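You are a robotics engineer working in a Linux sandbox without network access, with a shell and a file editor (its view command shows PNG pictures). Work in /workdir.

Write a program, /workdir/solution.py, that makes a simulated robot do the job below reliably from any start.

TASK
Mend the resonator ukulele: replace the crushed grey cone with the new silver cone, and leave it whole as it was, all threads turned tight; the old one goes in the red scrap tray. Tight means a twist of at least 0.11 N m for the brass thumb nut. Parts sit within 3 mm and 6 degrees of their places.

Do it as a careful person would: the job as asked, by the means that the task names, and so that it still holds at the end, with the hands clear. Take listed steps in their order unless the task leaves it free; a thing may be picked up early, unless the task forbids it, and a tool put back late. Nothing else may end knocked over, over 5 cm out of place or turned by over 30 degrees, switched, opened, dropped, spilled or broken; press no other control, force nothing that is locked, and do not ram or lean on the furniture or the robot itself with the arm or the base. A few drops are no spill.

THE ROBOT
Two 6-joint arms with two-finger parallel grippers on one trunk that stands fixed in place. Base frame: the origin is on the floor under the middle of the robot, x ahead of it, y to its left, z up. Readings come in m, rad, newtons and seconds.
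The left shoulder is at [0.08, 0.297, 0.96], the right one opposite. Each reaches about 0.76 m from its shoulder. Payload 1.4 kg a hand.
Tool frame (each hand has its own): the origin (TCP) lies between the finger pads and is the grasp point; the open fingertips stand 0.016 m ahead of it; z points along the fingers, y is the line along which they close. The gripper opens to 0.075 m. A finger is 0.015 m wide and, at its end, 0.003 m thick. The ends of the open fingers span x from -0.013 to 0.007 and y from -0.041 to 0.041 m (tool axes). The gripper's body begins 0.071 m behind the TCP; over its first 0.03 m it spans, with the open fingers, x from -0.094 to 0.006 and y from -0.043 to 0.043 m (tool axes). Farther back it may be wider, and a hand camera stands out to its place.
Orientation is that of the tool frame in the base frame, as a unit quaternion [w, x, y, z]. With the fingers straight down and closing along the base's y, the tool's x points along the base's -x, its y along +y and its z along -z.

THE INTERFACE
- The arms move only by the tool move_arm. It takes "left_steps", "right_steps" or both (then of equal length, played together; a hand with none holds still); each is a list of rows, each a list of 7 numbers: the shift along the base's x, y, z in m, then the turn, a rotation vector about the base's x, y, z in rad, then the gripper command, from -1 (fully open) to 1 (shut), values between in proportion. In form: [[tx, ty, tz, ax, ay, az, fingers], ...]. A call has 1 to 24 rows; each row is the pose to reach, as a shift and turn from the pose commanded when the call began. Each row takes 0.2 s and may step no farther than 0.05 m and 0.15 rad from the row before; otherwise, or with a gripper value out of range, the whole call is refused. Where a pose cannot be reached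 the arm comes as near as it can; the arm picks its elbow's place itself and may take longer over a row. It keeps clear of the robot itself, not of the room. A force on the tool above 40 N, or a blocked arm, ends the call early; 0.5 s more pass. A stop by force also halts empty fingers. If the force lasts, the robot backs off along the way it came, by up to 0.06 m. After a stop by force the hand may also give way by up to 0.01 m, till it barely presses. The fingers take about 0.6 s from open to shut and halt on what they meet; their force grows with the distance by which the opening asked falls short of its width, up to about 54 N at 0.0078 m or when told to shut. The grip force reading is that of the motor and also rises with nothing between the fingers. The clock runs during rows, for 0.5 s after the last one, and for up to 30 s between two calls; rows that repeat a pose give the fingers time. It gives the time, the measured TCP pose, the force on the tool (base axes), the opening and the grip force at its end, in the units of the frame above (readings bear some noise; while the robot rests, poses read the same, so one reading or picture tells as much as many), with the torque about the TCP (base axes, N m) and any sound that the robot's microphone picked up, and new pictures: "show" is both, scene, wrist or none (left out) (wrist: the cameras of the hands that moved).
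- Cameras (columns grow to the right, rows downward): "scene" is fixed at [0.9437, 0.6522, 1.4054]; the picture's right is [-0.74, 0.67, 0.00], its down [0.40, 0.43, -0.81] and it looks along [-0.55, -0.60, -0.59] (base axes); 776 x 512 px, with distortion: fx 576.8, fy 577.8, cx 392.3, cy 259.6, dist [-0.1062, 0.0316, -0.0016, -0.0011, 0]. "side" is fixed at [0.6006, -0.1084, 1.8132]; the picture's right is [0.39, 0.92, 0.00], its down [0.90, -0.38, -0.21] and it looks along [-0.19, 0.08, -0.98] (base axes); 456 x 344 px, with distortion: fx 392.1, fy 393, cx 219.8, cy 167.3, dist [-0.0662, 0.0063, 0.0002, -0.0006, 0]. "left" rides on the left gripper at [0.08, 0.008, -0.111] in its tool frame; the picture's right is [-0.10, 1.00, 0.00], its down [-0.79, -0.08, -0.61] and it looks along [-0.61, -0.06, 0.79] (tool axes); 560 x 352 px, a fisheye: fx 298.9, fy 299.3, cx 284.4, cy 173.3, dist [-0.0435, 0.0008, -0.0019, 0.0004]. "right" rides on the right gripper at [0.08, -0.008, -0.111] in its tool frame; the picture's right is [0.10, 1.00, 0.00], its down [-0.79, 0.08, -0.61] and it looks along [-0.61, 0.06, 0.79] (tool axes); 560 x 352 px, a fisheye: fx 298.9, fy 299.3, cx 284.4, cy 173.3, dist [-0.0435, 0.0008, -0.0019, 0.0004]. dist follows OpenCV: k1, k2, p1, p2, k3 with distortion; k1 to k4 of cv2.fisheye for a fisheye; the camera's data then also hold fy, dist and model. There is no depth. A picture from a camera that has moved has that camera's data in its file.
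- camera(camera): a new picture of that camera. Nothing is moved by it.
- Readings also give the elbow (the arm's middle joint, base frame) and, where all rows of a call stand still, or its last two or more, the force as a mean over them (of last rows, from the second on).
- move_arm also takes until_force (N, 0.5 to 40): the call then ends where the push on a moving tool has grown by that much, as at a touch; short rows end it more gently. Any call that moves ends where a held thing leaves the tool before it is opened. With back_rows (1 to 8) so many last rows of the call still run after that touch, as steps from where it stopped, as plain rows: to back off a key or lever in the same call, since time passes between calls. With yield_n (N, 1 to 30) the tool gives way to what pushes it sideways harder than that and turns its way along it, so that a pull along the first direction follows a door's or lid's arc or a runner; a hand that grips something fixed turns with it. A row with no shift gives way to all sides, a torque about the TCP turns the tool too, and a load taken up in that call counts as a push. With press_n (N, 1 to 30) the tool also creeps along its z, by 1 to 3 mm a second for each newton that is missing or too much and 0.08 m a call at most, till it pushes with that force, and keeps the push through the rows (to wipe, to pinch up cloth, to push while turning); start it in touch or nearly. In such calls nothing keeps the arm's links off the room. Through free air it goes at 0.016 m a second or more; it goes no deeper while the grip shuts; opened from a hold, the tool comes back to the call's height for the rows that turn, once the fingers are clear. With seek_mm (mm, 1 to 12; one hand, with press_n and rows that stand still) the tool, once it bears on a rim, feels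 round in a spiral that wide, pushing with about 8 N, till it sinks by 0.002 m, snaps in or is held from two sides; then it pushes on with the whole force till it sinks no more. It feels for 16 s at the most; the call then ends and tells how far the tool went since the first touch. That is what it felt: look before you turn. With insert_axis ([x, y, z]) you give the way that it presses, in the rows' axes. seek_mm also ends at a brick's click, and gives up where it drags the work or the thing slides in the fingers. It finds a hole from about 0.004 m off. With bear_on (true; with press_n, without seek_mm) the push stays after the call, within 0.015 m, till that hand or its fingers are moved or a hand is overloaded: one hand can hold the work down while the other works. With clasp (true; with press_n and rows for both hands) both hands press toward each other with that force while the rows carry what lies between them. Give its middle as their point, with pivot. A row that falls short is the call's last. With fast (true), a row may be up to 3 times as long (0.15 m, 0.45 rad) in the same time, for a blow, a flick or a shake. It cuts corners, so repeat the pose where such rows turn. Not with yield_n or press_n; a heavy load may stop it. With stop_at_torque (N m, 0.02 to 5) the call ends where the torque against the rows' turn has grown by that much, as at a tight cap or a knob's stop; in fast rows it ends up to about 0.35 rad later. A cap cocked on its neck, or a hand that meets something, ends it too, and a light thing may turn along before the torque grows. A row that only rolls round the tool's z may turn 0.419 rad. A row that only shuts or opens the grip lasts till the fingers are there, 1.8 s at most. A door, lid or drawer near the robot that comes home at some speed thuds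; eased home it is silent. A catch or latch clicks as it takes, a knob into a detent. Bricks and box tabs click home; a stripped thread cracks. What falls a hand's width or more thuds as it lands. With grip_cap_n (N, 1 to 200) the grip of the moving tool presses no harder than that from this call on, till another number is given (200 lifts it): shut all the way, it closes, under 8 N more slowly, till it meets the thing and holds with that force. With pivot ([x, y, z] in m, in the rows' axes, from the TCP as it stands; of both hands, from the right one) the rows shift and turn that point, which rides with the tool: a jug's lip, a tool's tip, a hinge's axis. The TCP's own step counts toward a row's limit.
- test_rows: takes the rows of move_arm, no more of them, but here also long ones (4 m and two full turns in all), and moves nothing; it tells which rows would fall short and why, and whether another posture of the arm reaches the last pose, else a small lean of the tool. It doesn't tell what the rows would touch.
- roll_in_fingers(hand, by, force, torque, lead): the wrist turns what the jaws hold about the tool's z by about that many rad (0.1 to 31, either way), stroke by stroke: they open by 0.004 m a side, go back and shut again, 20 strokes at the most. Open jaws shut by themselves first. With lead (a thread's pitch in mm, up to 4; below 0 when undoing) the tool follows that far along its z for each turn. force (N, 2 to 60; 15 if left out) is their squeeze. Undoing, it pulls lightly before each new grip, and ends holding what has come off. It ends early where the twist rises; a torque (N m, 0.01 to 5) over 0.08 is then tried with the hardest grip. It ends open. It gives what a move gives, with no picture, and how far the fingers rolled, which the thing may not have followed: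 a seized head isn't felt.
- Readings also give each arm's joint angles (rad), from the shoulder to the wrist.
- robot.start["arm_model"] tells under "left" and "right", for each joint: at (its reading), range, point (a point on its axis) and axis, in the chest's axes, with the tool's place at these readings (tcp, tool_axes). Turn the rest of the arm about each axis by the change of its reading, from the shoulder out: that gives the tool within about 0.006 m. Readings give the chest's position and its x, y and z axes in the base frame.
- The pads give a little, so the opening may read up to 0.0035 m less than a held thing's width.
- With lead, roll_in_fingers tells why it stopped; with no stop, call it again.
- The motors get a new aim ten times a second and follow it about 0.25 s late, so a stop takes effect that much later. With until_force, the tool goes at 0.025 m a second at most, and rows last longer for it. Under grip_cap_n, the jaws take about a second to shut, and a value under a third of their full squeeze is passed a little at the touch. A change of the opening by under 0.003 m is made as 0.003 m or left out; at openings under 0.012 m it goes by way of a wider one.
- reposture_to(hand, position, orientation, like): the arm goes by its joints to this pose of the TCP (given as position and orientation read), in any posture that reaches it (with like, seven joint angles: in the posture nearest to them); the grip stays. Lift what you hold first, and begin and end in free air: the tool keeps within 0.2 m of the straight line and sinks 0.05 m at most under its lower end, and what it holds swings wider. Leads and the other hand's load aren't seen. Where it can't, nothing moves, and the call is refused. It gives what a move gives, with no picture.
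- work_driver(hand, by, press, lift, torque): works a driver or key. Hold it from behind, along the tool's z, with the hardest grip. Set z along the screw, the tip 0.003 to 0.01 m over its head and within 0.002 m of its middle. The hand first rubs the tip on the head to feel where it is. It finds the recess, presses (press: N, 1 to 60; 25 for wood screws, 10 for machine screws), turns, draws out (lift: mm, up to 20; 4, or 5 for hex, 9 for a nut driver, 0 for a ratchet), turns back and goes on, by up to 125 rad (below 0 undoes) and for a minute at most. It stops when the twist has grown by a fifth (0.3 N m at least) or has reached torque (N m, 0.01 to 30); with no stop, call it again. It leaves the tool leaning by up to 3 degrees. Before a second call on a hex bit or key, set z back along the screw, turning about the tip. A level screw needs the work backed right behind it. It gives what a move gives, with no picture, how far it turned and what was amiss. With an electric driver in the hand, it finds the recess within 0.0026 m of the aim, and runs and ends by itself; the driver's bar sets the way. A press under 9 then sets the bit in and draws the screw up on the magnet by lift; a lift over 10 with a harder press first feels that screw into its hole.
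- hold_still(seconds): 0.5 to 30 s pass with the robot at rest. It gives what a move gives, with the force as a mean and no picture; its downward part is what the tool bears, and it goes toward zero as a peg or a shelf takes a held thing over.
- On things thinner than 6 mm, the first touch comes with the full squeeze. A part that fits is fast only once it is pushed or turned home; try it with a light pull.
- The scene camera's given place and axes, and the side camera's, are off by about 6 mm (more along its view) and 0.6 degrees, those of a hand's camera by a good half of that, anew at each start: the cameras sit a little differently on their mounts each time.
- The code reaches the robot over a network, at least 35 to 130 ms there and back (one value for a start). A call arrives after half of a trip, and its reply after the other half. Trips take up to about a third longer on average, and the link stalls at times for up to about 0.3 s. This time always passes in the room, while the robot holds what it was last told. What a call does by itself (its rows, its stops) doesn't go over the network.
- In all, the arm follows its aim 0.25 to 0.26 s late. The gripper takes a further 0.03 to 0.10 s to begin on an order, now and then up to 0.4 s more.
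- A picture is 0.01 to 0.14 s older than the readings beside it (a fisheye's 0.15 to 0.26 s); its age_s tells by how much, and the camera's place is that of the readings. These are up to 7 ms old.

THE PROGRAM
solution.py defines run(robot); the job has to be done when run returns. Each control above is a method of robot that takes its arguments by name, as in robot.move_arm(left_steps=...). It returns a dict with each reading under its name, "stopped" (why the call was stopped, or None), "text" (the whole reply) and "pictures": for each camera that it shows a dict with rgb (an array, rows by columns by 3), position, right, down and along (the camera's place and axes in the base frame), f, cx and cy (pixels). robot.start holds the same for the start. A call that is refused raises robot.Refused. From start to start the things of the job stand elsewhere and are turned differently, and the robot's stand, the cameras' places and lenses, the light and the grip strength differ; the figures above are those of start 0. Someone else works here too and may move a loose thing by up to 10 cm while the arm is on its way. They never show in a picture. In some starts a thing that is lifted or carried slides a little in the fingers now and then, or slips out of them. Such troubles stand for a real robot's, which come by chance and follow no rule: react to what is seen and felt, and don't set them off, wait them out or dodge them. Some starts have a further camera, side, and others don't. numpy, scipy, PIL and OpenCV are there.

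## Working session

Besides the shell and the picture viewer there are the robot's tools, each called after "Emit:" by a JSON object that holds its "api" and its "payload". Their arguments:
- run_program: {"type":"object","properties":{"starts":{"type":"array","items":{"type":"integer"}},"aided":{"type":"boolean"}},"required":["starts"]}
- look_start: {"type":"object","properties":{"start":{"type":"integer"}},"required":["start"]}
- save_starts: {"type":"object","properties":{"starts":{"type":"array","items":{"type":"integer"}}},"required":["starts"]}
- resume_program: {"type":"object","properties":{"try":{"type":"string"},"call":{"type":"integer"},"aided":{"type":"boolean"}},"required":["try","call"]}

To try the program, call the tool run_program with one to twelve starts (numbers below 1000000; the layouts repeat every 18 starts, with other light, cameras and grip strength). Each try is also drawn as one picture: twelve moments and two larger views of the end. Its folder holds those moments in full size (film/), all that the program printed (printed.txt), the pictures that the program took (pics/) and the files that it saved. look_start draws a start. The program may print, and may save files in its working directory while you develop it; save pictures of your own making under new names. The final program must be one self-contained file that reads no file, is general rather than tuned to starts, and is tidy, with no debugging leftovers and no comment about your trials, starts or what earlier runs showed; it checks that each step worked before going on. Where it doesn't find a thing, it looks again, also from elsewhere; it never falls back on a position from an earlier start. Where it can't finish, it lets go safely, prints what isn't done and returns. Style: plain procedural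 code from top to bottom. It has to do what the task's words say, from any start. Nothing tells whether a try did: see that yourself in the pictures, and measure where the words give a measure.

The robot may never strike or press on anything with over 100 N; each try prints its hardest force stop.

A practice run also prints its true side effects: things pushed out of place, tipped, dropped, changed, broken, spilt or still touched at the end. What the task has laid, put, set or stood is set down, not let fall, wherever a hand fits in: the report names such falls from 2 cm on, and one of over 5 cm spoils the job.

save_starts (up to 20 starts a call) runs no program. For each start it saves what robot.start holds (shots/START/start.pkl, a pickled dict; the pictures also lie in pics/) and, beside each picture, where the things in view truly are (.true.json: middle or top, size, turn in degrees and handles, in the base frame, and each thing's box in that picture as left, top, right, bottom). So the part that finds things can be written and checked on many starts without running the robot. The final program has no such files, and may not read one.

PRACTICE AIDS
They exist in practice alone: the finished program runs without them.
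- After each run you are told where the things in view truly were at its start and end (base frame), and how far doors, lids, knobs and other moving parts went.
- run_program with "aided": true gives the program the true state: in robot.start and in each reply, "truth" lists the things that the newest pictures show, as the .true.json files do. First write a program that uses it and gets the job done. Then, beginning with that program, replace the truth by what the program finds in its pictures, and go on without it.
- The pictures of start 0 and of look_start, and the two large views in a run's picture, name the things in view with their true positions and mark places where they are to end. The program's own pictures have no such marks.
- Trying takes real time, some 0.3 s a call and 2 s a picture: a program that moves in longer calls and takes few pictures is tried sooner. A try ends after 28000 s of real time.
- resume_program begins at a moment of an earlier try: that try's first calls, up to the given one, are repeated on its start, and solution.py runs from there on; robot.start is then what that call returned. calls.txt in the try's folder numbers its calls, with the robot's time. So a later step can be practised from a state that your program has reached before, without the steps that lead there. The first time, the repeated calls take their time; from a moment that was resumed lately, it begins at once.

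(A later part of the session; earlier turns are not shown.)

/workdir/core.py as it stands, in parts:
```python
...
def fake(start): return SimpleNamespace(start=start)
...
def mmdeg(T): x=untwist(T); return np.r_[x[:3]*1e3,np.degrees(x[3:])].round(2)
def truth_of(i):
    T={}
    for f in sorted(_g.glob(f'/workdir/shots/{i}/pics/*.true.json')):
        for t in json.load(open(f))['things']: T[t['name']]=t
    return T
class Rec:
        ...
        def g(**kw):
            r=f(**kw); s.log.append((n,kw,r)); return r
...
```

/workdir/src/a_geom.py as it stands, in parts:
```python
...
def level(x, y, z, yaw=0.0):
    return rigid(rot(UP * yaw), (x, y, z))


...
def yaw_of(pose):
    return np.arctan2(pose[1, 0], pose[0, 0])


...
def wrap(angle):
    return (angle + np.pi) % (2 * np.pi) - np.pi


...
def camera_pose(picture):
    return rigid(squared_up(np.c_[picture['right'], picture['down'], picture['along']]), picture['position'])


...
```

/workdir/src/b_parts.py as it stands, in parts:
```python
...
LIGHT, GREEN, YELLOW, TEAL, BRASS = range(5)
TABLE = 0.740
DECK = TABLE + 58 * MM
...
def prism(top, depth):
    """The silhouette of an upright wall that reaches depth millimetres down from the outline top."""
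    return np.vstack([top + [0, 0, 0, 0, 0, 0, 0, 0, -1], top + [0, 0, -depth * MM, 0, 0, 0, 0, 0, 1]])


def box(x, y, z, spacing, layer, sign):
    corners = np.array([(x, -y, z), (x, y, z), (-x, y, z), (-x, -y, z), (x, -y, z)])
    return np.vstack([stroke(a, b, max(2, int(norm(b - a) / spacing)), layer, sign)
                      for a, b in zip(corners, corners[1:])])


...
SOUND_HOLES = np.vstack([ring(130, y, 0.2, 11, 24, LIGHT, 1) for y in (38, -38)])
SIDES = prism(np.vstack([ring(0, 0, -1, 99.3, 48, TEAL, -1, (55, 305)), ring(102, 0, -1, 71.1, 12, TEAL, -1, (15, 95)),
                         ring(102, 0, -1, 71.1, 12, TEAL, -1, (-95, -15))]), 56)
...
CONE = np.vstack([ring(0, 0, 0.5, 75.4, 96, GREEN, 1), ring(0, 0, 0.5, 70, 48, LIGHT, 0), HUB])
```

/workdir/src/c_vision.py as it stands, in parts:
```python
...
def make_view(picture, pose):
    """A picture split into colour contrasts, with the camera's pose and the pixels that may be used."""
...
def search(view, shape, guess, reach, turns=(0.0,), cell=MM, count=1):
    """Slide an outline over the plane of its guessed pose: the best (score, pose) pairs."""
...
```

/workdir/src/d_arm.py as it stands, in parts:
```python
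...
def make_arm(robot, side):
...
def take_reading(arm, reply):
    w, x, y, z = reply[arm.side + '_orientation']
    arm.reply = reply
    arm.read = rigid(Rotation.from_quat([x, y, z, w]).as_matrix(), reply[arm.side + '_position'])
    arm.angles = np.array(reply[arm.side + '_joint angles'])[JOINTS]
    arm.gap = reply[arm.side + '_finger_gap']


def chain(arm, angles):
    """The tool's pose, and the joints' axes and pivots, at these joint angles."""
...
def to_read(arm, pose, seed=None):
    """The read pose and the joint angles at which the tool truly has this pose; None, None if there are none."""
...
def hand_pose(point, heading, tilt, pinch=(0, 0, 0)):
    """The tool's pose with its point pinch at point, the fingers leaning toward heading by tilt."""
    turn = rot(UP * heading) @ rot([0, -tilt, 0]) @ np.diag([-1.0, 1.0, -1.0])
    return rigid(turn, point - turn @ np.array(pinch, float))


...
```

View /workdir/v/b.png

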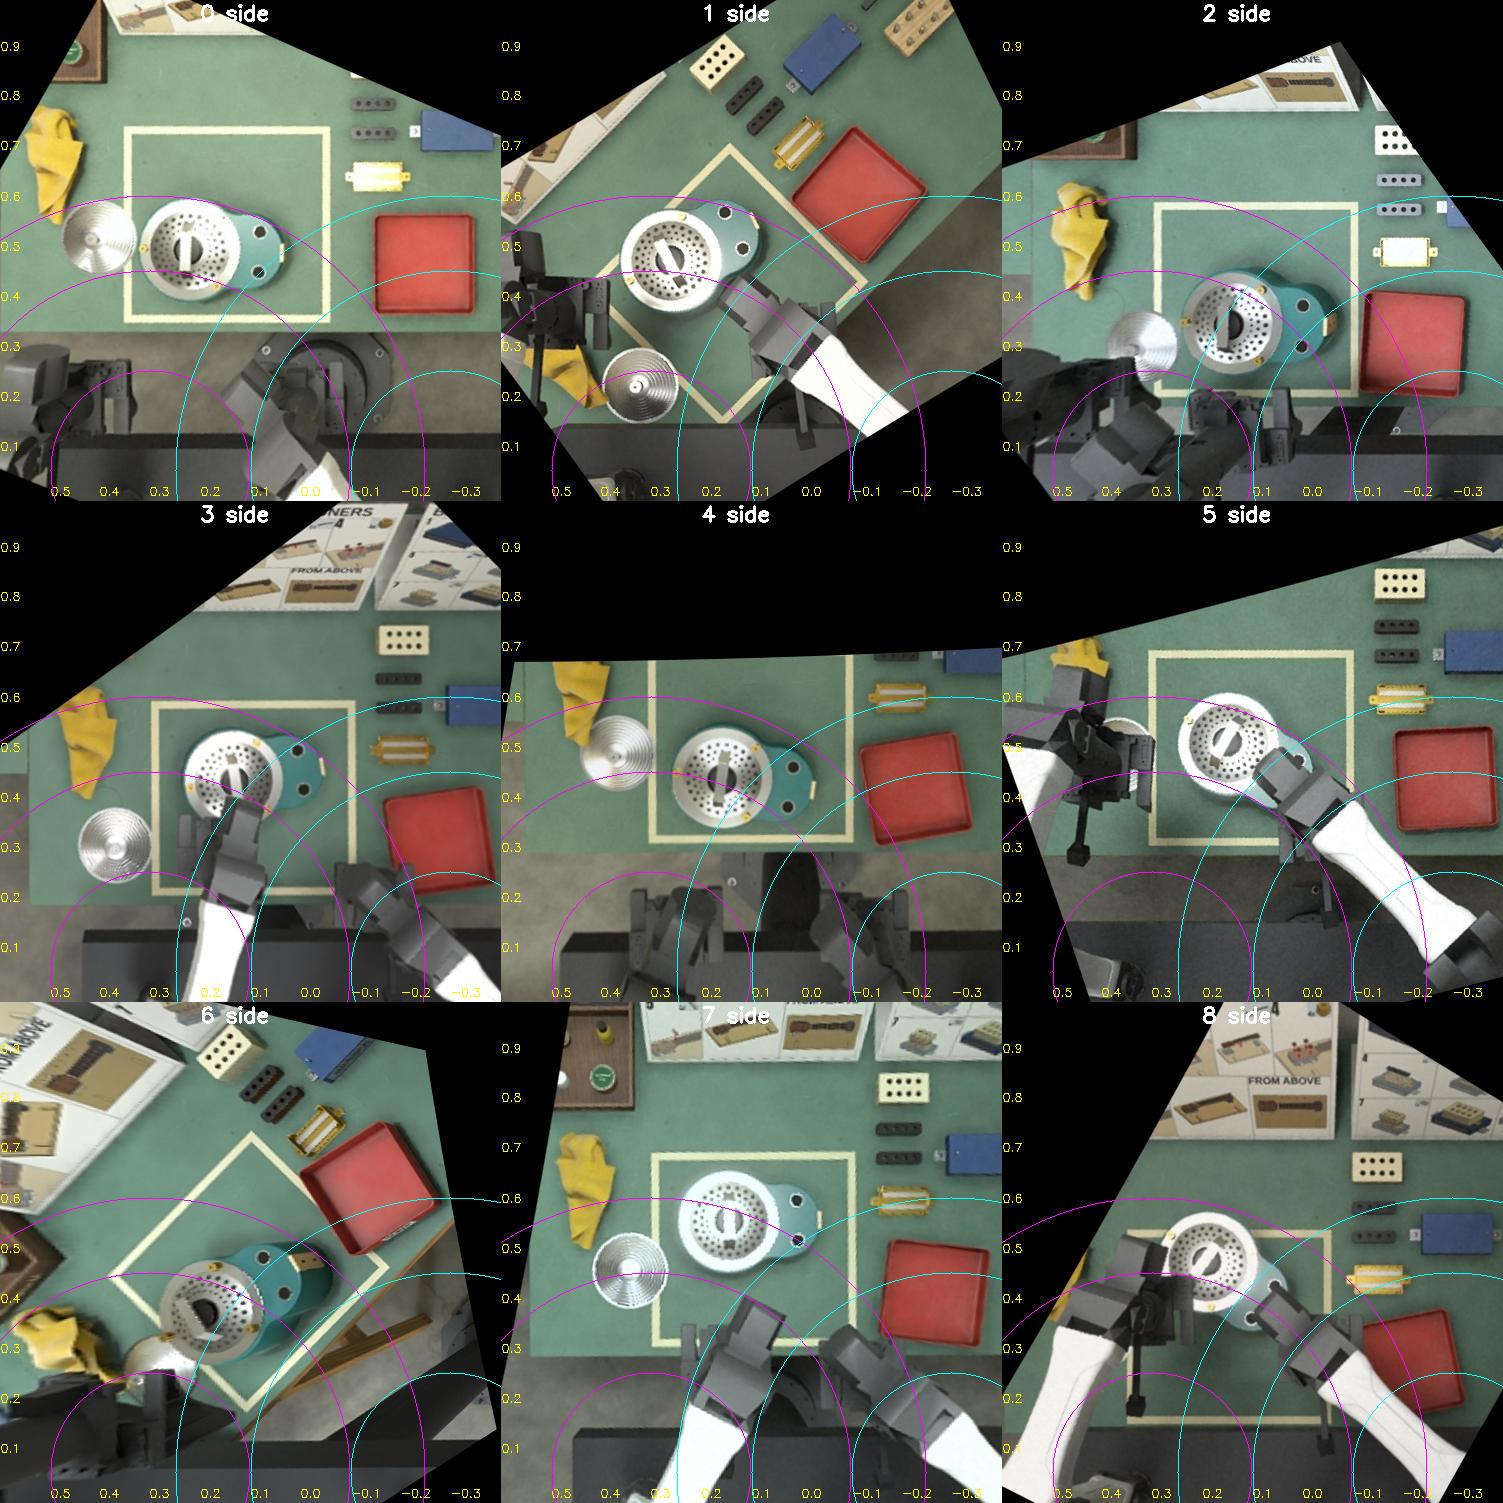

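View /workdir/v/a.png

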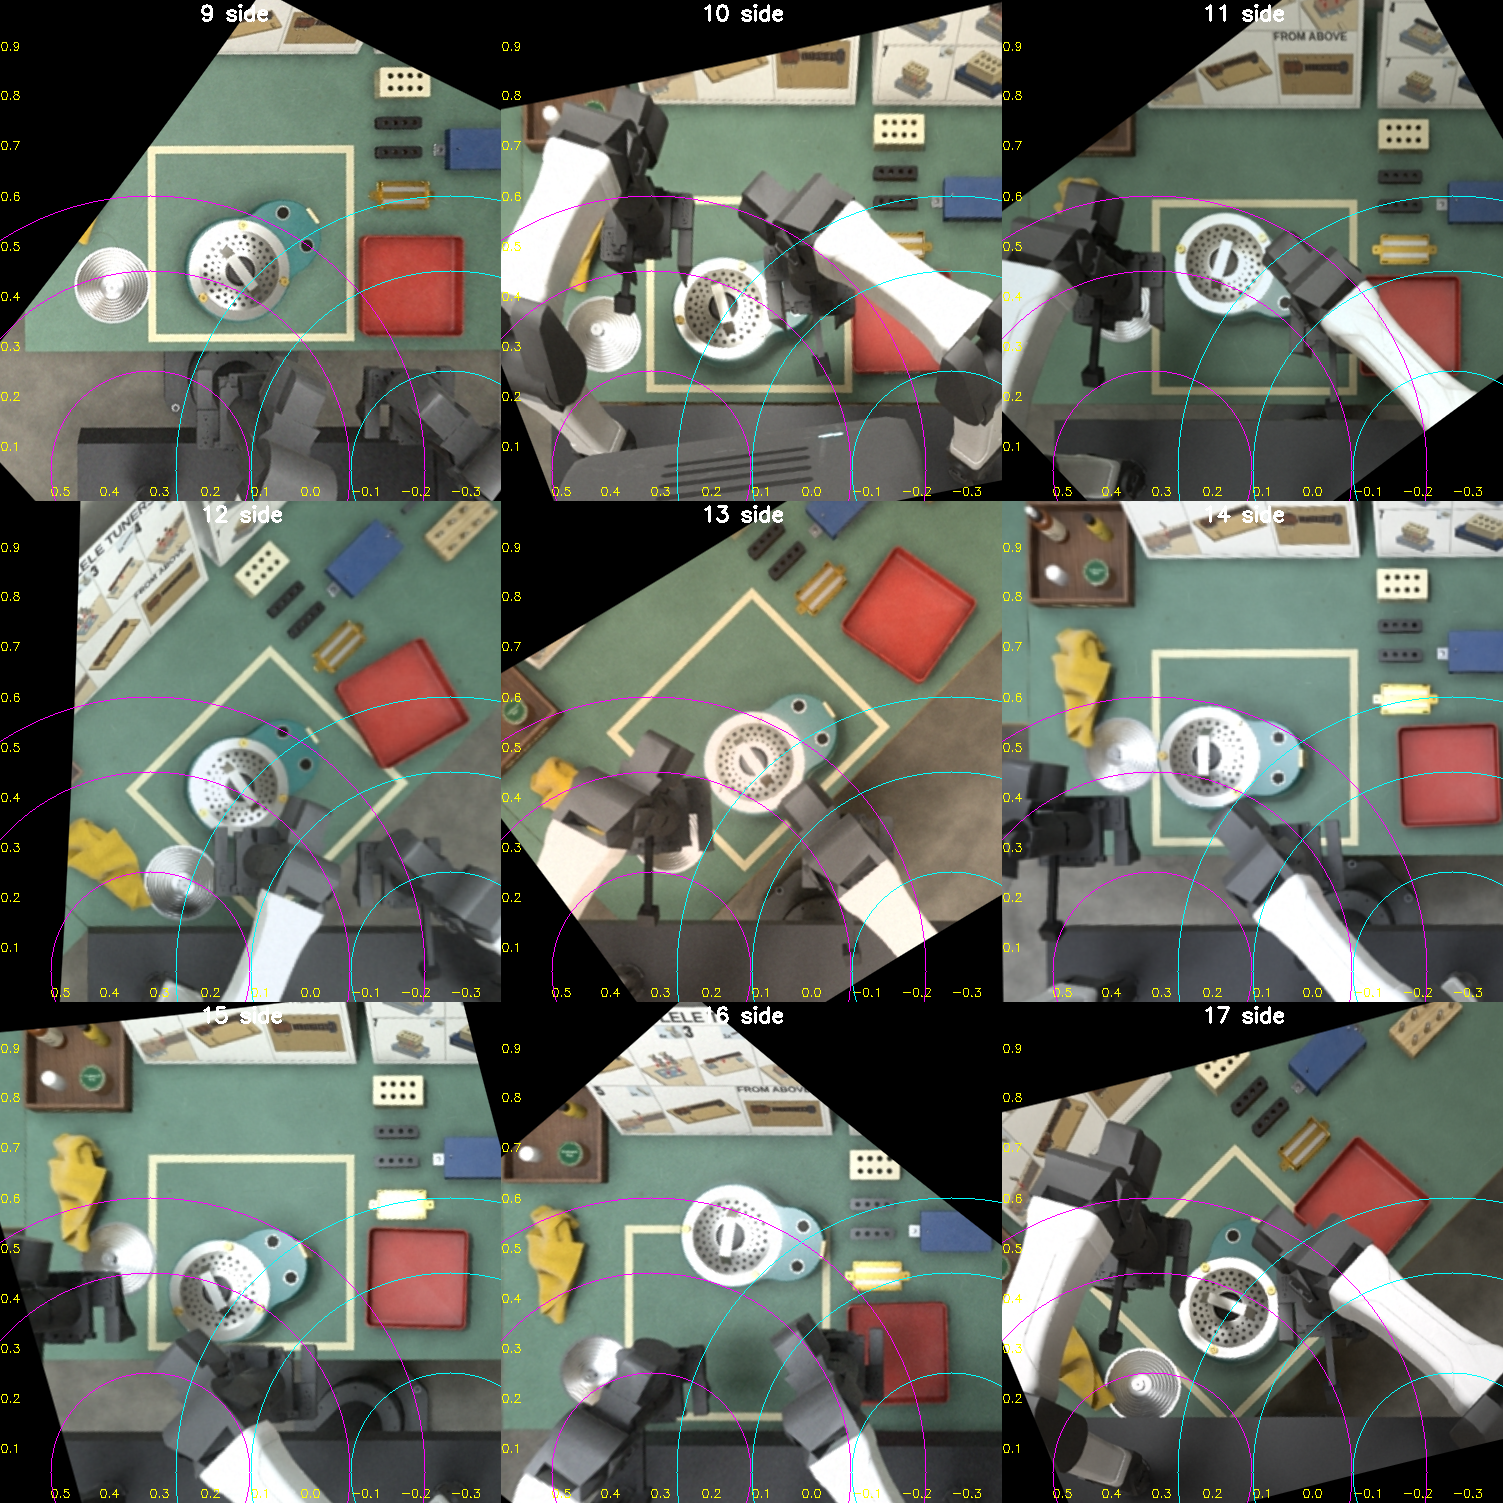

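```bash
cd /workdir && cat > t21.py <<'E'
from core import *
log=pickle.load(open('runs/009_start10/log.pkl','rb'))
for side in ('left','right'):
    arm=make_arm(fake(log[0][2]),side); print(arm.limits.T, arm.zero); print(np.c_[arm.axes,arm.pivots]); print(arm.tool)
arm=make_arm(fake(log[0][2]),'left')
for n,kw,r in log[1::8]:
    if 'left_position' in r:
        take_reading(arm,r); print(mmdeg(inv(chain(arm,arm.angles)[0])@arm.read), arm.angles)
t=time.time()
for i in range(100): to_read(arm,hand_pose([0.5,0.2,0.8],0.1,0.3))
print((time.time()-t)*10,'ms'); t=time.time()
for i in range(100): to_read(arm,hand_pose([0.8,0.2,0.8],0.1,0.3))
print((time.time()-t)*10,'ms')
print(log[5][2]['text']); print(log[5][2].keys()); print({k:v for k,v in log[0][2]['pictures']['left'].items() if k!='rgb'})
for i in range(18):
    st=pickle.load(open(f'shots/{i}/start.pkl','rb')); print(i,st['left_position'],st['right_position'],st['chest position'],st['pictures']['scene']['position'])
E
python3 t21.py; cat runs/013_start10/solution.py; cat runs/009_start10/solution.py
```

```text
[[-2.5831 -1.5359  0.0349 -1.5359  0.0349 -2.0595]
 [ 3.0194  2.0595  3.0543  1.5359  3.1067  2.0595]] [0.2841 0.2349 1.5766 1.3249 1.5739 0.2794]
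[[ 0.      0.     -1.      0.0601  0.2999  0.9192]
 [ 0.2799  0.96    0.      0.0793  0.2943  0.9601]
 [ 0.2799  0.96    0.      0.1383  0.2771  1.2168]
 [ 0.2799  0.96    0.      0.3804  0.2065  1.2167]
 [ 0.96   -0.2799  0.0052  0.4187  0.1954  1.1429]
 [-0.0059 -0.0015  1.      0.381   0.2065  1.1074]]
[[-1.      0.0044  0.0059  0.3378]
 [ 0.0044  1.      0.0015  0.2068]
 [-0.0059  0.0016 -1.      0.9761]
 [ 0.      0.      0.      1.    ]]
[[-2.5831 -1.5359  0.0349 -1.5359  0.0349 -2.0595]
 [ 3.0194  2.0595  3.0543  1.5359  3.1067  2.0595]] [0.8093 0.3787 1.3861 1.3729 1.5657 0.8041]
[[ 0.      0.      1.      0.0603 -0.3001  0.9192]
 [-0.7241  0.6897  0.      0.0741 -0.2856  0.9601]
 [-0.7241  0.6897  0.      0.1414 -0.2148  1.2054]
 [-0.7241  0.6897  0.      0.3152 -0.0325  1.217 ]
 [-0.6897 -0.7241 -0.0037  0.3427 -0.0037  1.1431]
 [-0.0012  0.0062 -1.      0.3154 -0.0321  1.1077]]
[[-1.     -0.0056 -0.0012  0.2712]
 [-0.0056  1.      0.0062 -0.0315]
 [ 0.0011  0.0062 -1.      0.9767]
 [ 0.      0.      0.      1.    ]]
[ 0.15  0.13 -0.07 -0.01 -0.04  0.07] [0.284 0.236 1.576 1.325 1.574 0.279]
[ 0.15 -0.62  0.15  0.06  0.06  0.  ] [ 0.328  0.161  2.19   0.778  1.377 -1.66 ]
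[ 0.26 -0.18 -0.35 -0.04 -0.01 -0.12] [ 0.323  0.208  2.234  0.693  1.381 -1.669]
[ 0.07  0.22  0.07 -0.04 -0.05  0.15] [ 0.321  0.204  2.234  0.735  1.382 -1.885]
[ 0.29  0.17  0.06 -0.02  0.03 -0.12] [-0.052  0.478  1.651  0.806  1.552  0.028]
[-0.58 -0.18  0.27  0.2  -0.01  0.05] [ 0.511  0.67   1.548  0.956  1.386 -1.897]
[-0.08  0.2  -0.12  0.02  0.02  0.08] [ 0.511  0.672  1.532  0.97   1.384 -1.895]
[ 0.56 -0.16  0.13 -0.05  0.08  0.06] [-0.047  0.621  1.424  0.885  1.553  0.04 ]
[-0.23 -0.5   0.12  0.09 -0.06 -0.1 ] [ 0.794  0.4    1.977  0.794  1.386 -1.892]
[ 0.36 -0.41  0.38 -0.08 -0.01 -0.03] [ 0.796  0.393  1.972  0.805  1.384 -1.887]
[0.25 0.4  0.26 0.02 0.08 0.03] [-0.042  0.799  1.126  1.005  1.559  0.042]
[ 0.41  0.33  0.07 -0.14  0.13  0.11] [0.506 0.298 2.051 0.574 1.73  0.798]
1.2379169464111328 ms
3.813905715942383 ms
clock: 14.1
left_position: [0.3453, 0.1193, 0.886]
left_orientation: [0.089, -0.26, 0.961, 0.002]
left_ft_force: [0.6, -0.8, 0.1]
left_mean force: [0.39, -0.25, -0.54]
left_moment: [-0.01, -0.02, -0.01]
left_finger_gap: 0.075
left_finger_force: 0.0
left_joint angles: [0.517, 0.272, 0.0, 1.876, 0.867, 1.698, 1.037]
left_elbow: [0.1391, 0.255, 1.2139]
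right_position: [0.2982, -0.4207, 0.9503]
right_orientation: [0.142, 0.247, 0.958, -0.038]
right_ft_force: [-0.2, 1.1, -0.2]
right_mean force: [-0.4, 0.5, -0.38]
right_moment: [0.02, 0.03, 0.01]
right_finger_gap: 0.075
right_finger_force: 0.0
right_joint angles: [-0.466, -0.119, 0.0, 2.046, 0.92, 1.583, 0.035]
right_elbow: [0.0499, -0.2949, 1.2219]
left joints allow a turn about the tool's z of: [3.316, -0.873]
chest position: [0.0002, -0.0001, 0.9601]
chest axes: [[1.0, 0.0, 0.0], [0.0, 1.0, 0.0], [0.0, 0.0, 1.0]]
dict_keys(['stopped', 'text', 'clock', 'left_position', 'left_orientation', 'left_ft_force', 'left_mean force', 'left_moment', 'left_finger_gap', 'left_finger_force', 'left_joint angles', 'left_elbow', 'right_position', 'right_orientation', 'right_ft_force', 'right_mean force', 'right_moment', 'right_finger_gap', 'right_finger_force', 'right_joint angles', 'right_elbow', "left joints allow a turn about the tool's z of", 'chest position', 'chest axes', 'truth', 'pictures'])
{'position': array([0.2562, 0.2152, 1.0866]), 'right': array([0.1034, 0.9946, 0.0036]), 'down': array([ 0.783 , -0.0837,  0.6164]), 'along': array([ 0.6135, -0.0609, -0.7874]), 'f': 298.9, 'cx': 284.4, 'cy': 173.3, 'fy': 299.3, 'dist': array([-0.0435,  0.0008, -0.0019,  0.0004]), 'model': 'fisheye', 'age_s': 0.185}
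0 [0.2945, 0.2625, 1.0166] [0.2736, -0.0243, 0.976] [-0.0, 0.0001, 0.96] [0.9437 0.6522 1.4054]
1 [0.3152, 0.3281, 0.9759] [0.2748, 0.0038, 0.9765] [-0.0001, -0.0001, 0.9599] [ 1.0986 -0.1253  1.437 ]
2 [0.2996, 0.1479, 0.9762] [0.2649, -0.0699, 0.9758] [-0.0001, 0.0, 0.9601] [0.8167 0.1589 1.6074]
3 [0.3403, 0.2022, 0.9761] [0.2703, -0.0463, 0.9759] [-0.0001, -0.0001, 0.96] [ 0.8265 -0.3527  1.5807]
4 [0.281, 0.1827, 1.0056] [0.264, -0.0742, 0.9757] [0.0001, 0.0, 0.9601] [0.7087 0.7428 1.4029]
5 [0.3544, 0.2593, 0.9762] [0.2705, -0.0455, 0.9762] [0.0001, 0.0002, 0.9599] [0.9146 0.1515 1.6789]
6 [0.3586, 0.2521, 0.9763] [0.3134, -0.1147, 0.9766] [-0.0, 0.0, 0.96] [0.4708 0.091  1.821 ]
7 [0.2924, 0.1604, 1.0033] [0.2694, -0.042, 0.9766] [-0.0001, 0.0, 0.9599] [ 0.8808 -0.3426  1.5919]
8 [0.3299, 0.217, 0.9759] [0.2721, -0.0336, 0.976] [-0.0001, -0.0001, 0.9599] [0.8264 0.4566 1.6086]
9 [0.2748, 0.1893, 1.0279] [0.2663, -0.0591, 0.976] [-0.0001, 0.0, 0.9599] [0.3597 0.8488 1.3547]
10 [0.3377, 0.2071, 0.9759] [0.2712, -0.0316, 0.9767] [0.0002, -0.0001, 0.9601] [ 0.8628 -0.2698  1.5214]
11 [0.3136, 0.2402, 0.9759] [0.2679, -0.057, 0.9763] [0.0, -0.0001, 0.9602] [ 0.6172 -0.5478  1.4832]
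12 [0.2782, 0.187, 1.0334] [0.2693, -0.0491, 0.9995] [0.0, 0.0, 0.9598] [ 0.4485 -0.0852  1.8002]
13 [0.3008, 0.1446, 1.024] [0.2541, -0.0985, 1.023] [0.0002, -0.0, 0.9601] [0.5704 0.7369 1.4281]
14 [0.3041, 0.2514, 0.9762] [0.2667, -0.064, 0.9762] [-0.0002, -0.0, 0.96] [0.9423 0.1411 1.6552]
15 [0.3626, 0.2336, 0.9762] [0.266, -0.0654, 1.0099] [-0.0001, 0.0003, 0.9599] [0.8568 0.4179 1.6047]
16 [0.2974, 0.1507, 0.9761] [0.3183, -0.1016, 0.9767] [0.0001, 0.0, 0.9599] [0.787  0.3949 1.6752]
17 [0.3289, 0.2219, 1.0038] [0.2711, -0.0318, 0.9765] [0.0, 0.0001, 0.96] [ 0.9075 -0.2401  1.5522]
import sys; sys.path.insert(0,'/workdir')
from core import *
def run(robot):
    robot=Rec(robot)
    try: go(robot)
    finally: robot.dump()
def go(robot):
    arm,st=restore(robot,'012_start10',184); B=st['B3']; F=freedom(3,2,0.4,1); tilt=10*DEG; arm.opening=0.026
    Nt=level(0.440,0.319,TABLE); K=lambda z: pinch_pose(apply(Nt,UP*z),azim(arm,Nt[:3,3]),tilt)
    move(arm,K(0.11)); move(arm,K(0.025),look=True); Nt=fix(arm,NUT,Nt,freedom(3,.3,.1,.01),'nut',0.012)
    exact(arm,K(0.002)); Nt=fix(arm,NUT,Nt,freedom(3,.3,.1,.01),'nut')
    play(arm,[arm.aim]*3,[0.012]*3,show='wrist'); Nt=fix(arm,NUT,Nt,freedom(3,.3,.1,.01),'nut'); held=inv(true_pose(arm))@Nt; print(mmdeg(held))
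    move(arm,K(0.11))
    p=apply(B,STUDS[0]); az=azim(arm,p); H=112*DEG
    yaw=yaw_of(Nt)+az+H-azim(arm,Nt[:3,3])-yaw_of(B); Q=lambda z: B@level(*STUDS[0,:2],z,yaw)
    for z in (0.04,0.016):
        move(arm,Q(z)@inv(held),look=True); v=hand_view(arm); Hn=fix(arm,NUT,true_pose(arm)@held,freedom(1,.3,.1,.01),'held',v=v); B=fix(arm,COVERED_BODY,B,F,'body',v=v)
    st.update(B4=B,held4=held,yaw4=yaw); keep(**st); print('nut hover',N(arm))
    seat(arm,Q(0.007),held,B,0.003,'nut','nut')
    P=lambda h,z: pinch_pose(apply(B,STUDS[0]+UP*z),az+h,tilt)
    hs=np.linspace(H,-H,10); dz=0.0008*H/np.pi*0.93; z=0.0075
    for s in range(14):
        poses=[P(h,max(z-dz*i/9,0.003)) for i,h in enumerate(hs)][1:]; z=max(z-dz,0.003)
        path(arm,poses+poses[-1:],[0.013]*10,fast=True,show='wrist'); print(s,N(arm),'M',arm.reply['left_moment'],'F',arm.reply['left_ft_force'],arm.gap,arm.reply['left_finger_force'],brief(arm,'nut')[:1],brief(arm,'body'),extra(arm.reply))
        B,sh,n=fit([hand_view(arm)],COVERED_BODY,B,F); 
        if s>=10:
            Ms=[robot.hold_still(seconds=0.5)['left_moment'][2] for _ in range(5)]; print('    Mz',Ms)
        path(arm,[P(h,z) for h in hs[::-1][1:]],[0.023]*9,fast=True)
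    st.update(B5=B); keep(**st)
import sys; sys.path.insert(0,'/workdir')
from core import *
def run(robot):
    robot=Rec(robot)
    try: go(robot)
    finally: robot.dump()
def go(robot):
    arm,st=restore(robot,'008_start10',31); B=st['B']
    v=hand_view(arm); B,sh,n=fit([v],BARE,B,freedom(5,5,1,2))
    tilt=10*DEG; H=112*DEG
    spots=[np.array([0.44,0.32,TABLE]),np.array([0.48,0.32,TABLE]),np.array([0.52,0.32,TABLE])]
    def park(s,tipz):
        move(arm,raised(true_pose(arm),0.03)); P=hand_pose(s+UP*tipz,azim(arm,s),tilt,TIP)
        move(arm,raised(P,0.11)); move(arm,raised(P,0.01)); move(arm,P,look=True); print('down',N(arm),(true_pose(arm)-P)[:3,3]*1e3,brief(arm,'nut'))
        play(arm,[arm.aim]*2,[0.024]*2); move(arm,raised(P,0.03),look=True); print('parked',N(arm),brief(arm,'nut')); move(arm,raised(P,0.11))
    park(spots[0],0.003)
    for k in (1,2):
        p=apply(B,STUDS[k]); az=azim(arm,p)
        P=lambda h,z: hand_pose(apply(B,STUDS[k]+UP*z),az+h,tilt,TIP)
        move(arm,P(0,0.05)); 
        for z in (0.025,0.004):
            move(arm,P(-H,z),look=True); B,sh,n=fit([hand_view(arm)],BARE,B,freedom(5,5,1,2),widths=(8,5,3,2))
            print(N(arm),round(sh,2),n,'tip',(apply(inv(B)@true_pose(arm),TIP)-STUDS[k])*1e3)
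        hs=np.linspace(-H,H,10); dz=0.0008*H/np.pi*0.93
        for s in range(12):
            poses=[P(h,z+dz*i/9) for i,h in enumerate(hs)][1:]; ops=[0.013]*9; z=min(z+dz,0.009)
            if s<11: poses+=[P(h,z) for h in hs[::-1][1:]]; ops+=[0.023]*9
            look=s%4==3
            if look: poses+=poses[-1:]*2; ops+=ops[-1:]*2
            path(arm,poses,ops,fast=True,**({'show':'wrist'} if look else {}))
            if look:
                B,sh,n=fit([hand_view(arm)],BARE,B,freedom(5,5,1,2))
                print(N(arm),round(sh,2),n,'tip',(apply(inv(B)@true_pose(arm),TIP)-STUDS[k])*1e3,brief(arm,'nut'))
        move(arm,P(H,z+0.004),look=True); print('lift',brief(arm,'nut')); move(arm,P(H,z+0.02))
        park(spots[k],0.003)
    hd=yaw_of(B)+np.pi/2; tilt=15*DEG; arm.opening=0.034
    P=lambda z: hand_pose(apply(B,UP*z),hd,tilt,TIP)
    for z in (0.1,0.045,0.021):
        move(arm,P(z),look=True); B,sh,n=fit([hand_view(arm)],BARE,B,freedom(5,5,1,2),widths=(8,5,3,2))
        print(N(arm),round(sh,2),n,'tip',(apply(inv(B)@true_pose(arm),TIP))*1e3)
    play(arm,[arm.aim]*3,[0.014]*3,show='wrist'); say(arm,'grip'); print(brief(arm,'cover'))
    for z in (0.026,0.04,0.07): move(arm,P(z),look=True); say(arm); print(brief(arm,'cover'),brief(arm,'bridge'))
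    s=np.array([0.58,0.17,TABLE]); Q=hand_pose(s+UP*0.021,azim(arm,s),tilt,TIP)
    move(arm,raised(Q,0.11),look=True); move(arm,raised(Q,0.01),look=True); move(arm,Q,look=True); say(arm); print(brief(arm,'cover'))
    play(arm,[arm.aim]*2,[0.034]*2); move(arm,raised(Q,0.04),look=True); print(brief(arm,'cover')); arm.opening=0.075; move(arm,raised(Q,0.12))
    c=B[:3,3]; az=azim(arm,c)
    for hd,tilt,z in ((0,10,0.12),(-1.5,10,0.06),(0,0,0.04),(1.5,10,0.06),(0.5,30,0.06)):
        move(arm,hand_pose(c+UP*z,az+hd,tilt*DEG,(-0.01,0,0)),look=True)
    robot.camera(camera='scene')
    st['B']=B; keep(**st)
```

```bash
cd /workdir && cat >> src/b_parts.py <<'E'
TRAY = prism(box(97.5, 97.5, 28, 6, GREEN, 1), 27)
E
cat > t22.py <<'E'
from core import *
SIL=np.vstack([SIDES,SOUND_HOLES])
for i in range(18):
    st=pickle.load(open(f'shots/{i}/start.pkl','rb')); T=truth_of(i)
    for cam in ('scene','side'):
        p=st['pictures'][cam]; v=make_view(p,camera_pose(p)); out=[]; t=time.time()
        for name,S,z,turns in (('silver cover plate',SIL,DECK,np.arange(0,360,8)),('new silver cone',CONE,TABLE,[0]),('red scrap tray',TRAY,TABLE,np.arange(0,90,5))):
            f=search(v,S,level(0.45,0.1,z),0.5,np.array(turns)*DEG,cell=0.003,count=3)
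            tt=T.get(name)
            e=[norm(g[:2,3]-tt['centre'][:2])*1e3 if tt else -1 for _,g in f]
            dy=wrap(yaw_of(f[0][1])-tt['yaw']*DEG)/DEG if tt else 0
            out.append(' '.join('%.2f(%3.0f)'%(s,x) for (s,_),x in zip(f,e))+' y%4.0f'%dy)
        print(i,cam[:4],' | '.join(out),'%.1fs'%(time.time()-t))
E
python3 t22.py
```

```text
0 scen 0.64(  4) 0.51( 18) 0.47( 18) y   4 | 0.41( 11) 0.34(637) 0.33(648) y  91 | 0.88( 14) 0.71( 29) 0.58(  7) y  90 0.4s
0 side 0.49(  9) 0.47(265) 0.40(264) y   4 | 0.47(  3) 0.32(632) 0.31(615) y  91 | 0.90(  4) 0.70( 20) 0.65( 18) y  90 0.4s
1 scen 0.47(181) 0.44( 25) 0.43(171) y  88 | 0.50(  7) 0.40(195) 0.35(220) y  42 | 0.84(  6) 0.65( 23) 0.61( 25) y  91 0.4s
1 side 0.49( 14) 0.37( 65) 0.37(238) y   0 | 0.43(  5) 0.30( 16) 0.29(609) y  42 | 0.89(  6) 0.64( 25) 0.63( 11) y  91 0.4s
2 scen 0.71( 17) 0.53(  3) 0.41(191) y   4 | 0.56(  9) 0.35(518) 0.31(532) y  91 | 0.88(  7) 0.62( 29) 0.61( 26) y 179 0.4s
2 side 0.40( 14) 0.39( 38) 0.37(176) y   4 | 0.42(  9) 0.35(270) 0.34(574) y  91 | 0.84(  9) 0.75(  8) 0.62( 25) y 179 0.4s
3 scen 0.51( 16) 0.40(274) 0.39(  8) y   1 | 0.47( 12) 0.33(244) 0.32(668) y  96 | 0.85( 22) 0.64( 36) 0.59( 15) y  92 0.4s
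3 side 0.63(  3) 0.44(266) 0.40(152) y   1 | 0.43(  6) 0.35(624) 0.32(609) y  96 | 0.80(  6) 0.61( 21) 0.60( 19) y  92 0.4s
4 scen 0.68(  9) 0.52( 17) 0.41( 26) y   2 | 0.34(  4) 0.32(568) 0.31(572) y  90 | 0.88(  8) 0.71(  7) 0.61( 56) y  90 0.4s
4 side 0.67(  9) 0.39(173) 0.38(198) y   2 | 0.40( 11) 0.30(583) 0.28(623) y  90 | 0.90(  8) 0.64( 14) 0.61( 29) y  90 0.4s
5 scen 0.65( 13) 0.51( 28) 0.46(261) y  -0 | 0.49( 11) 0.32(606) 0.30(625) y  90 | 0.89(  9) 0.61( 20) 0.58( 32) y  92 0.4s
5 side 0.37(235) 0.37(497) 0.37(552) y-168 | 0.31(614) 0.30(619) 0.30(573) y  90 | 0.89(  4) 0.71( 11) 0.62( 14) y  92 0.4s
6 scen 0.46( 13) 0.42(177) 0.41(163) y   4 | 0.31(539) 0.28(576) 0.27(246) y  45 | 0.88(  9) 0.60( 22) 0.58(  9) y  93 0.3s
6 side 0.39(106) 0.39( 26) 0.39(269) y -44 | 0.34(625) 0.34(611) 0.33(194) y  45 | 0.78(  3) 0.63( 14) 0.50( 38) y  93 0.4s
7 scen 0.52( 14) 0.43( 33) 0.43(161) y   1 | 0.46( 18) 0.31(214) 0.30(591) y  93 | 0.85( 12) 0.64( 27) 0.52( 15) y-178 0.4s
7 side 0.63(  2) 0.40( 20) 0.39(265) y   1 | 0.49(  6) 0.32(383) 0.31(582) y  93 | 0.87(  6) 0.63( 19) 0.61( 20) y-178 0.4s
8 scen 0.57( 27) 0.47( 27) 0.46(241) y  -2 | 0.49( 23) 0.37(637) 0.35(604) y  90 | 0.88( 32) 0.58( 20) 0.58( 28) y  88 0.4s
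8 side 0.38(407) 0.37(  1) 0.35(232) y  94 | 0.38(641) 0.36(617) 0.35(657) y  90 | 0.55(  6) 0.45( 25) 0.43( 40) y  88 0.4s
9 scen 0.62( 16) 0.52(  2) 0.44( 97) y   6 | 0.38( 10) 0.35(599) 0.34(572) y  82 | 0.88(  5) 0.81( 19) 0.66( 22) y  90 0.4s
9 side 0.55(  8) 0.43(136) 0.41(269) y  -2 | 0.44( 12) 0.33(  6) 0.32(565) y  82 | 0.90(  9) 0.70( 28) 0.66( 20) y  90 0.4s
10 scen 0.47( 15) 0.43(146) 0.40(172) y   2 | 0.54( 12) 0.32(223) 0.30(566) y  98 | 0.88( 12) 0.63( 27) 0.61( 22) y  89 0.4s
10 side 0.46(144) 0.43(137) 0.41(344) y-174 | 0.41(  7) 0.38(556) 0.35(571) y  98 | 0.43(  9) 0.35(411) 0.35( 18) y  89 0.4s
11 scen 0.49(187) 0.42( 21) 0.42( 31) y  91 | 0.44( 29) 0.38(197) 0.37(371) y  90 | 0.85( 25) 0.65( 38) 0.61( 11) y  90 0.4s
11 side 0.40(136) 0.38(130) 0.38(136) y 139 | 0.37(614) 0.33(626) 0.31(582) y  90 | 0.52(  4) 0.35( 15) 0.33( 20) y  90 0.4s
12 scen 0.56(  6) 0.36(266) 0.36(199) y  -1 | 0.32(351) 0.30(568) 0.29(529) y  45 | 0.90(  6) 0.63( 19) 0.59( 10) y  90 0.4s
12 side 0.59(  4) 0.45( 20) 0.43(191) y  -1 | 0.32(  1) 0.31(533) 0.29(606) y  45 | 0.88(  7) 0.67( 19) 0.65(  9) y  90 0.4s
13 scen 0.66( 13) 0.55( 21) 0.42(280) y   6 | 0.49( 15) 0.32(637) 0.30(658) y  46 | 0.85( -1) 0.64( -1) 0.63( -1) y   0 0.4s
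13 side 0.41(270) 0.41(  9) 0.38(157) y-178 | 0.33(398) 0.31(691) 0.31(594) y  46 | 0.89( -1) 0.66( -1) 0.63( -1) y   0 0.4s
14 scen 0.66( 13) 0.47(260) 0.41(169) y   3 | 0.46( 10) 0.30(614) 0.29(689) y  90 | 0.88(  4) 0.64( 16) 0.63( 19) y  88 0.4s
14 side 0.47(266) 0.44(  3) 0.41(266) y 179 | 0.38(  3) 0.37(379) 0.36(361) y  90 | 0.87(  8) 0.64( 14) 0.64( 24) y  88 0.4s
15 scen 0.71( 18) 0.62( 36) 0.41(169) y  -1 | 0.46( 13) 0.29(654) 0.29(591) y  90 | 0.90( 18) 0.65( 30) 0.63( 34) y  92 0.4s
15 side 0.49(  5) 0.36(262) 0.36(145) y  -1 | 0.36(377) 0.35(355) 0.35(  4) y  90 | 0.87(  5) 0.66( 16) 0.58( 20) y  92 0.4s
16 scen 0.73( 13) 0.44( 30) 0.44( 13) y   3 | 0.56( 11) 0.32(581) 0.31(600) y 109 | 0.76( 12) 0.55( 26) 0.54( 34) y  93 0.4s
16 side 0.48(  3) 0.41(264) 0.37(327) y   3 | 0.34(454) 0.34(  5) 0.33(641) y 109 | 0.71(  3) 0.57( 14) 0.55( 31) y  88 0.4s
17 scen 0.43(271) 0.42(  9) 0.39(270) y 179 | 0.46( 12) 0.38(173) 0.36(353) y  45 | 0.85(  9) 0.62( 33) 0.62(  8) y  91 0.4s
17 side 0.36(154) 0.36(134) 0.36(366) y  99 | 0.37(598) 0.35(598) 0.35(593) y  45 | 0.68(  9) 0.51( 60) 0.48( 23) y  91 0.4s
```

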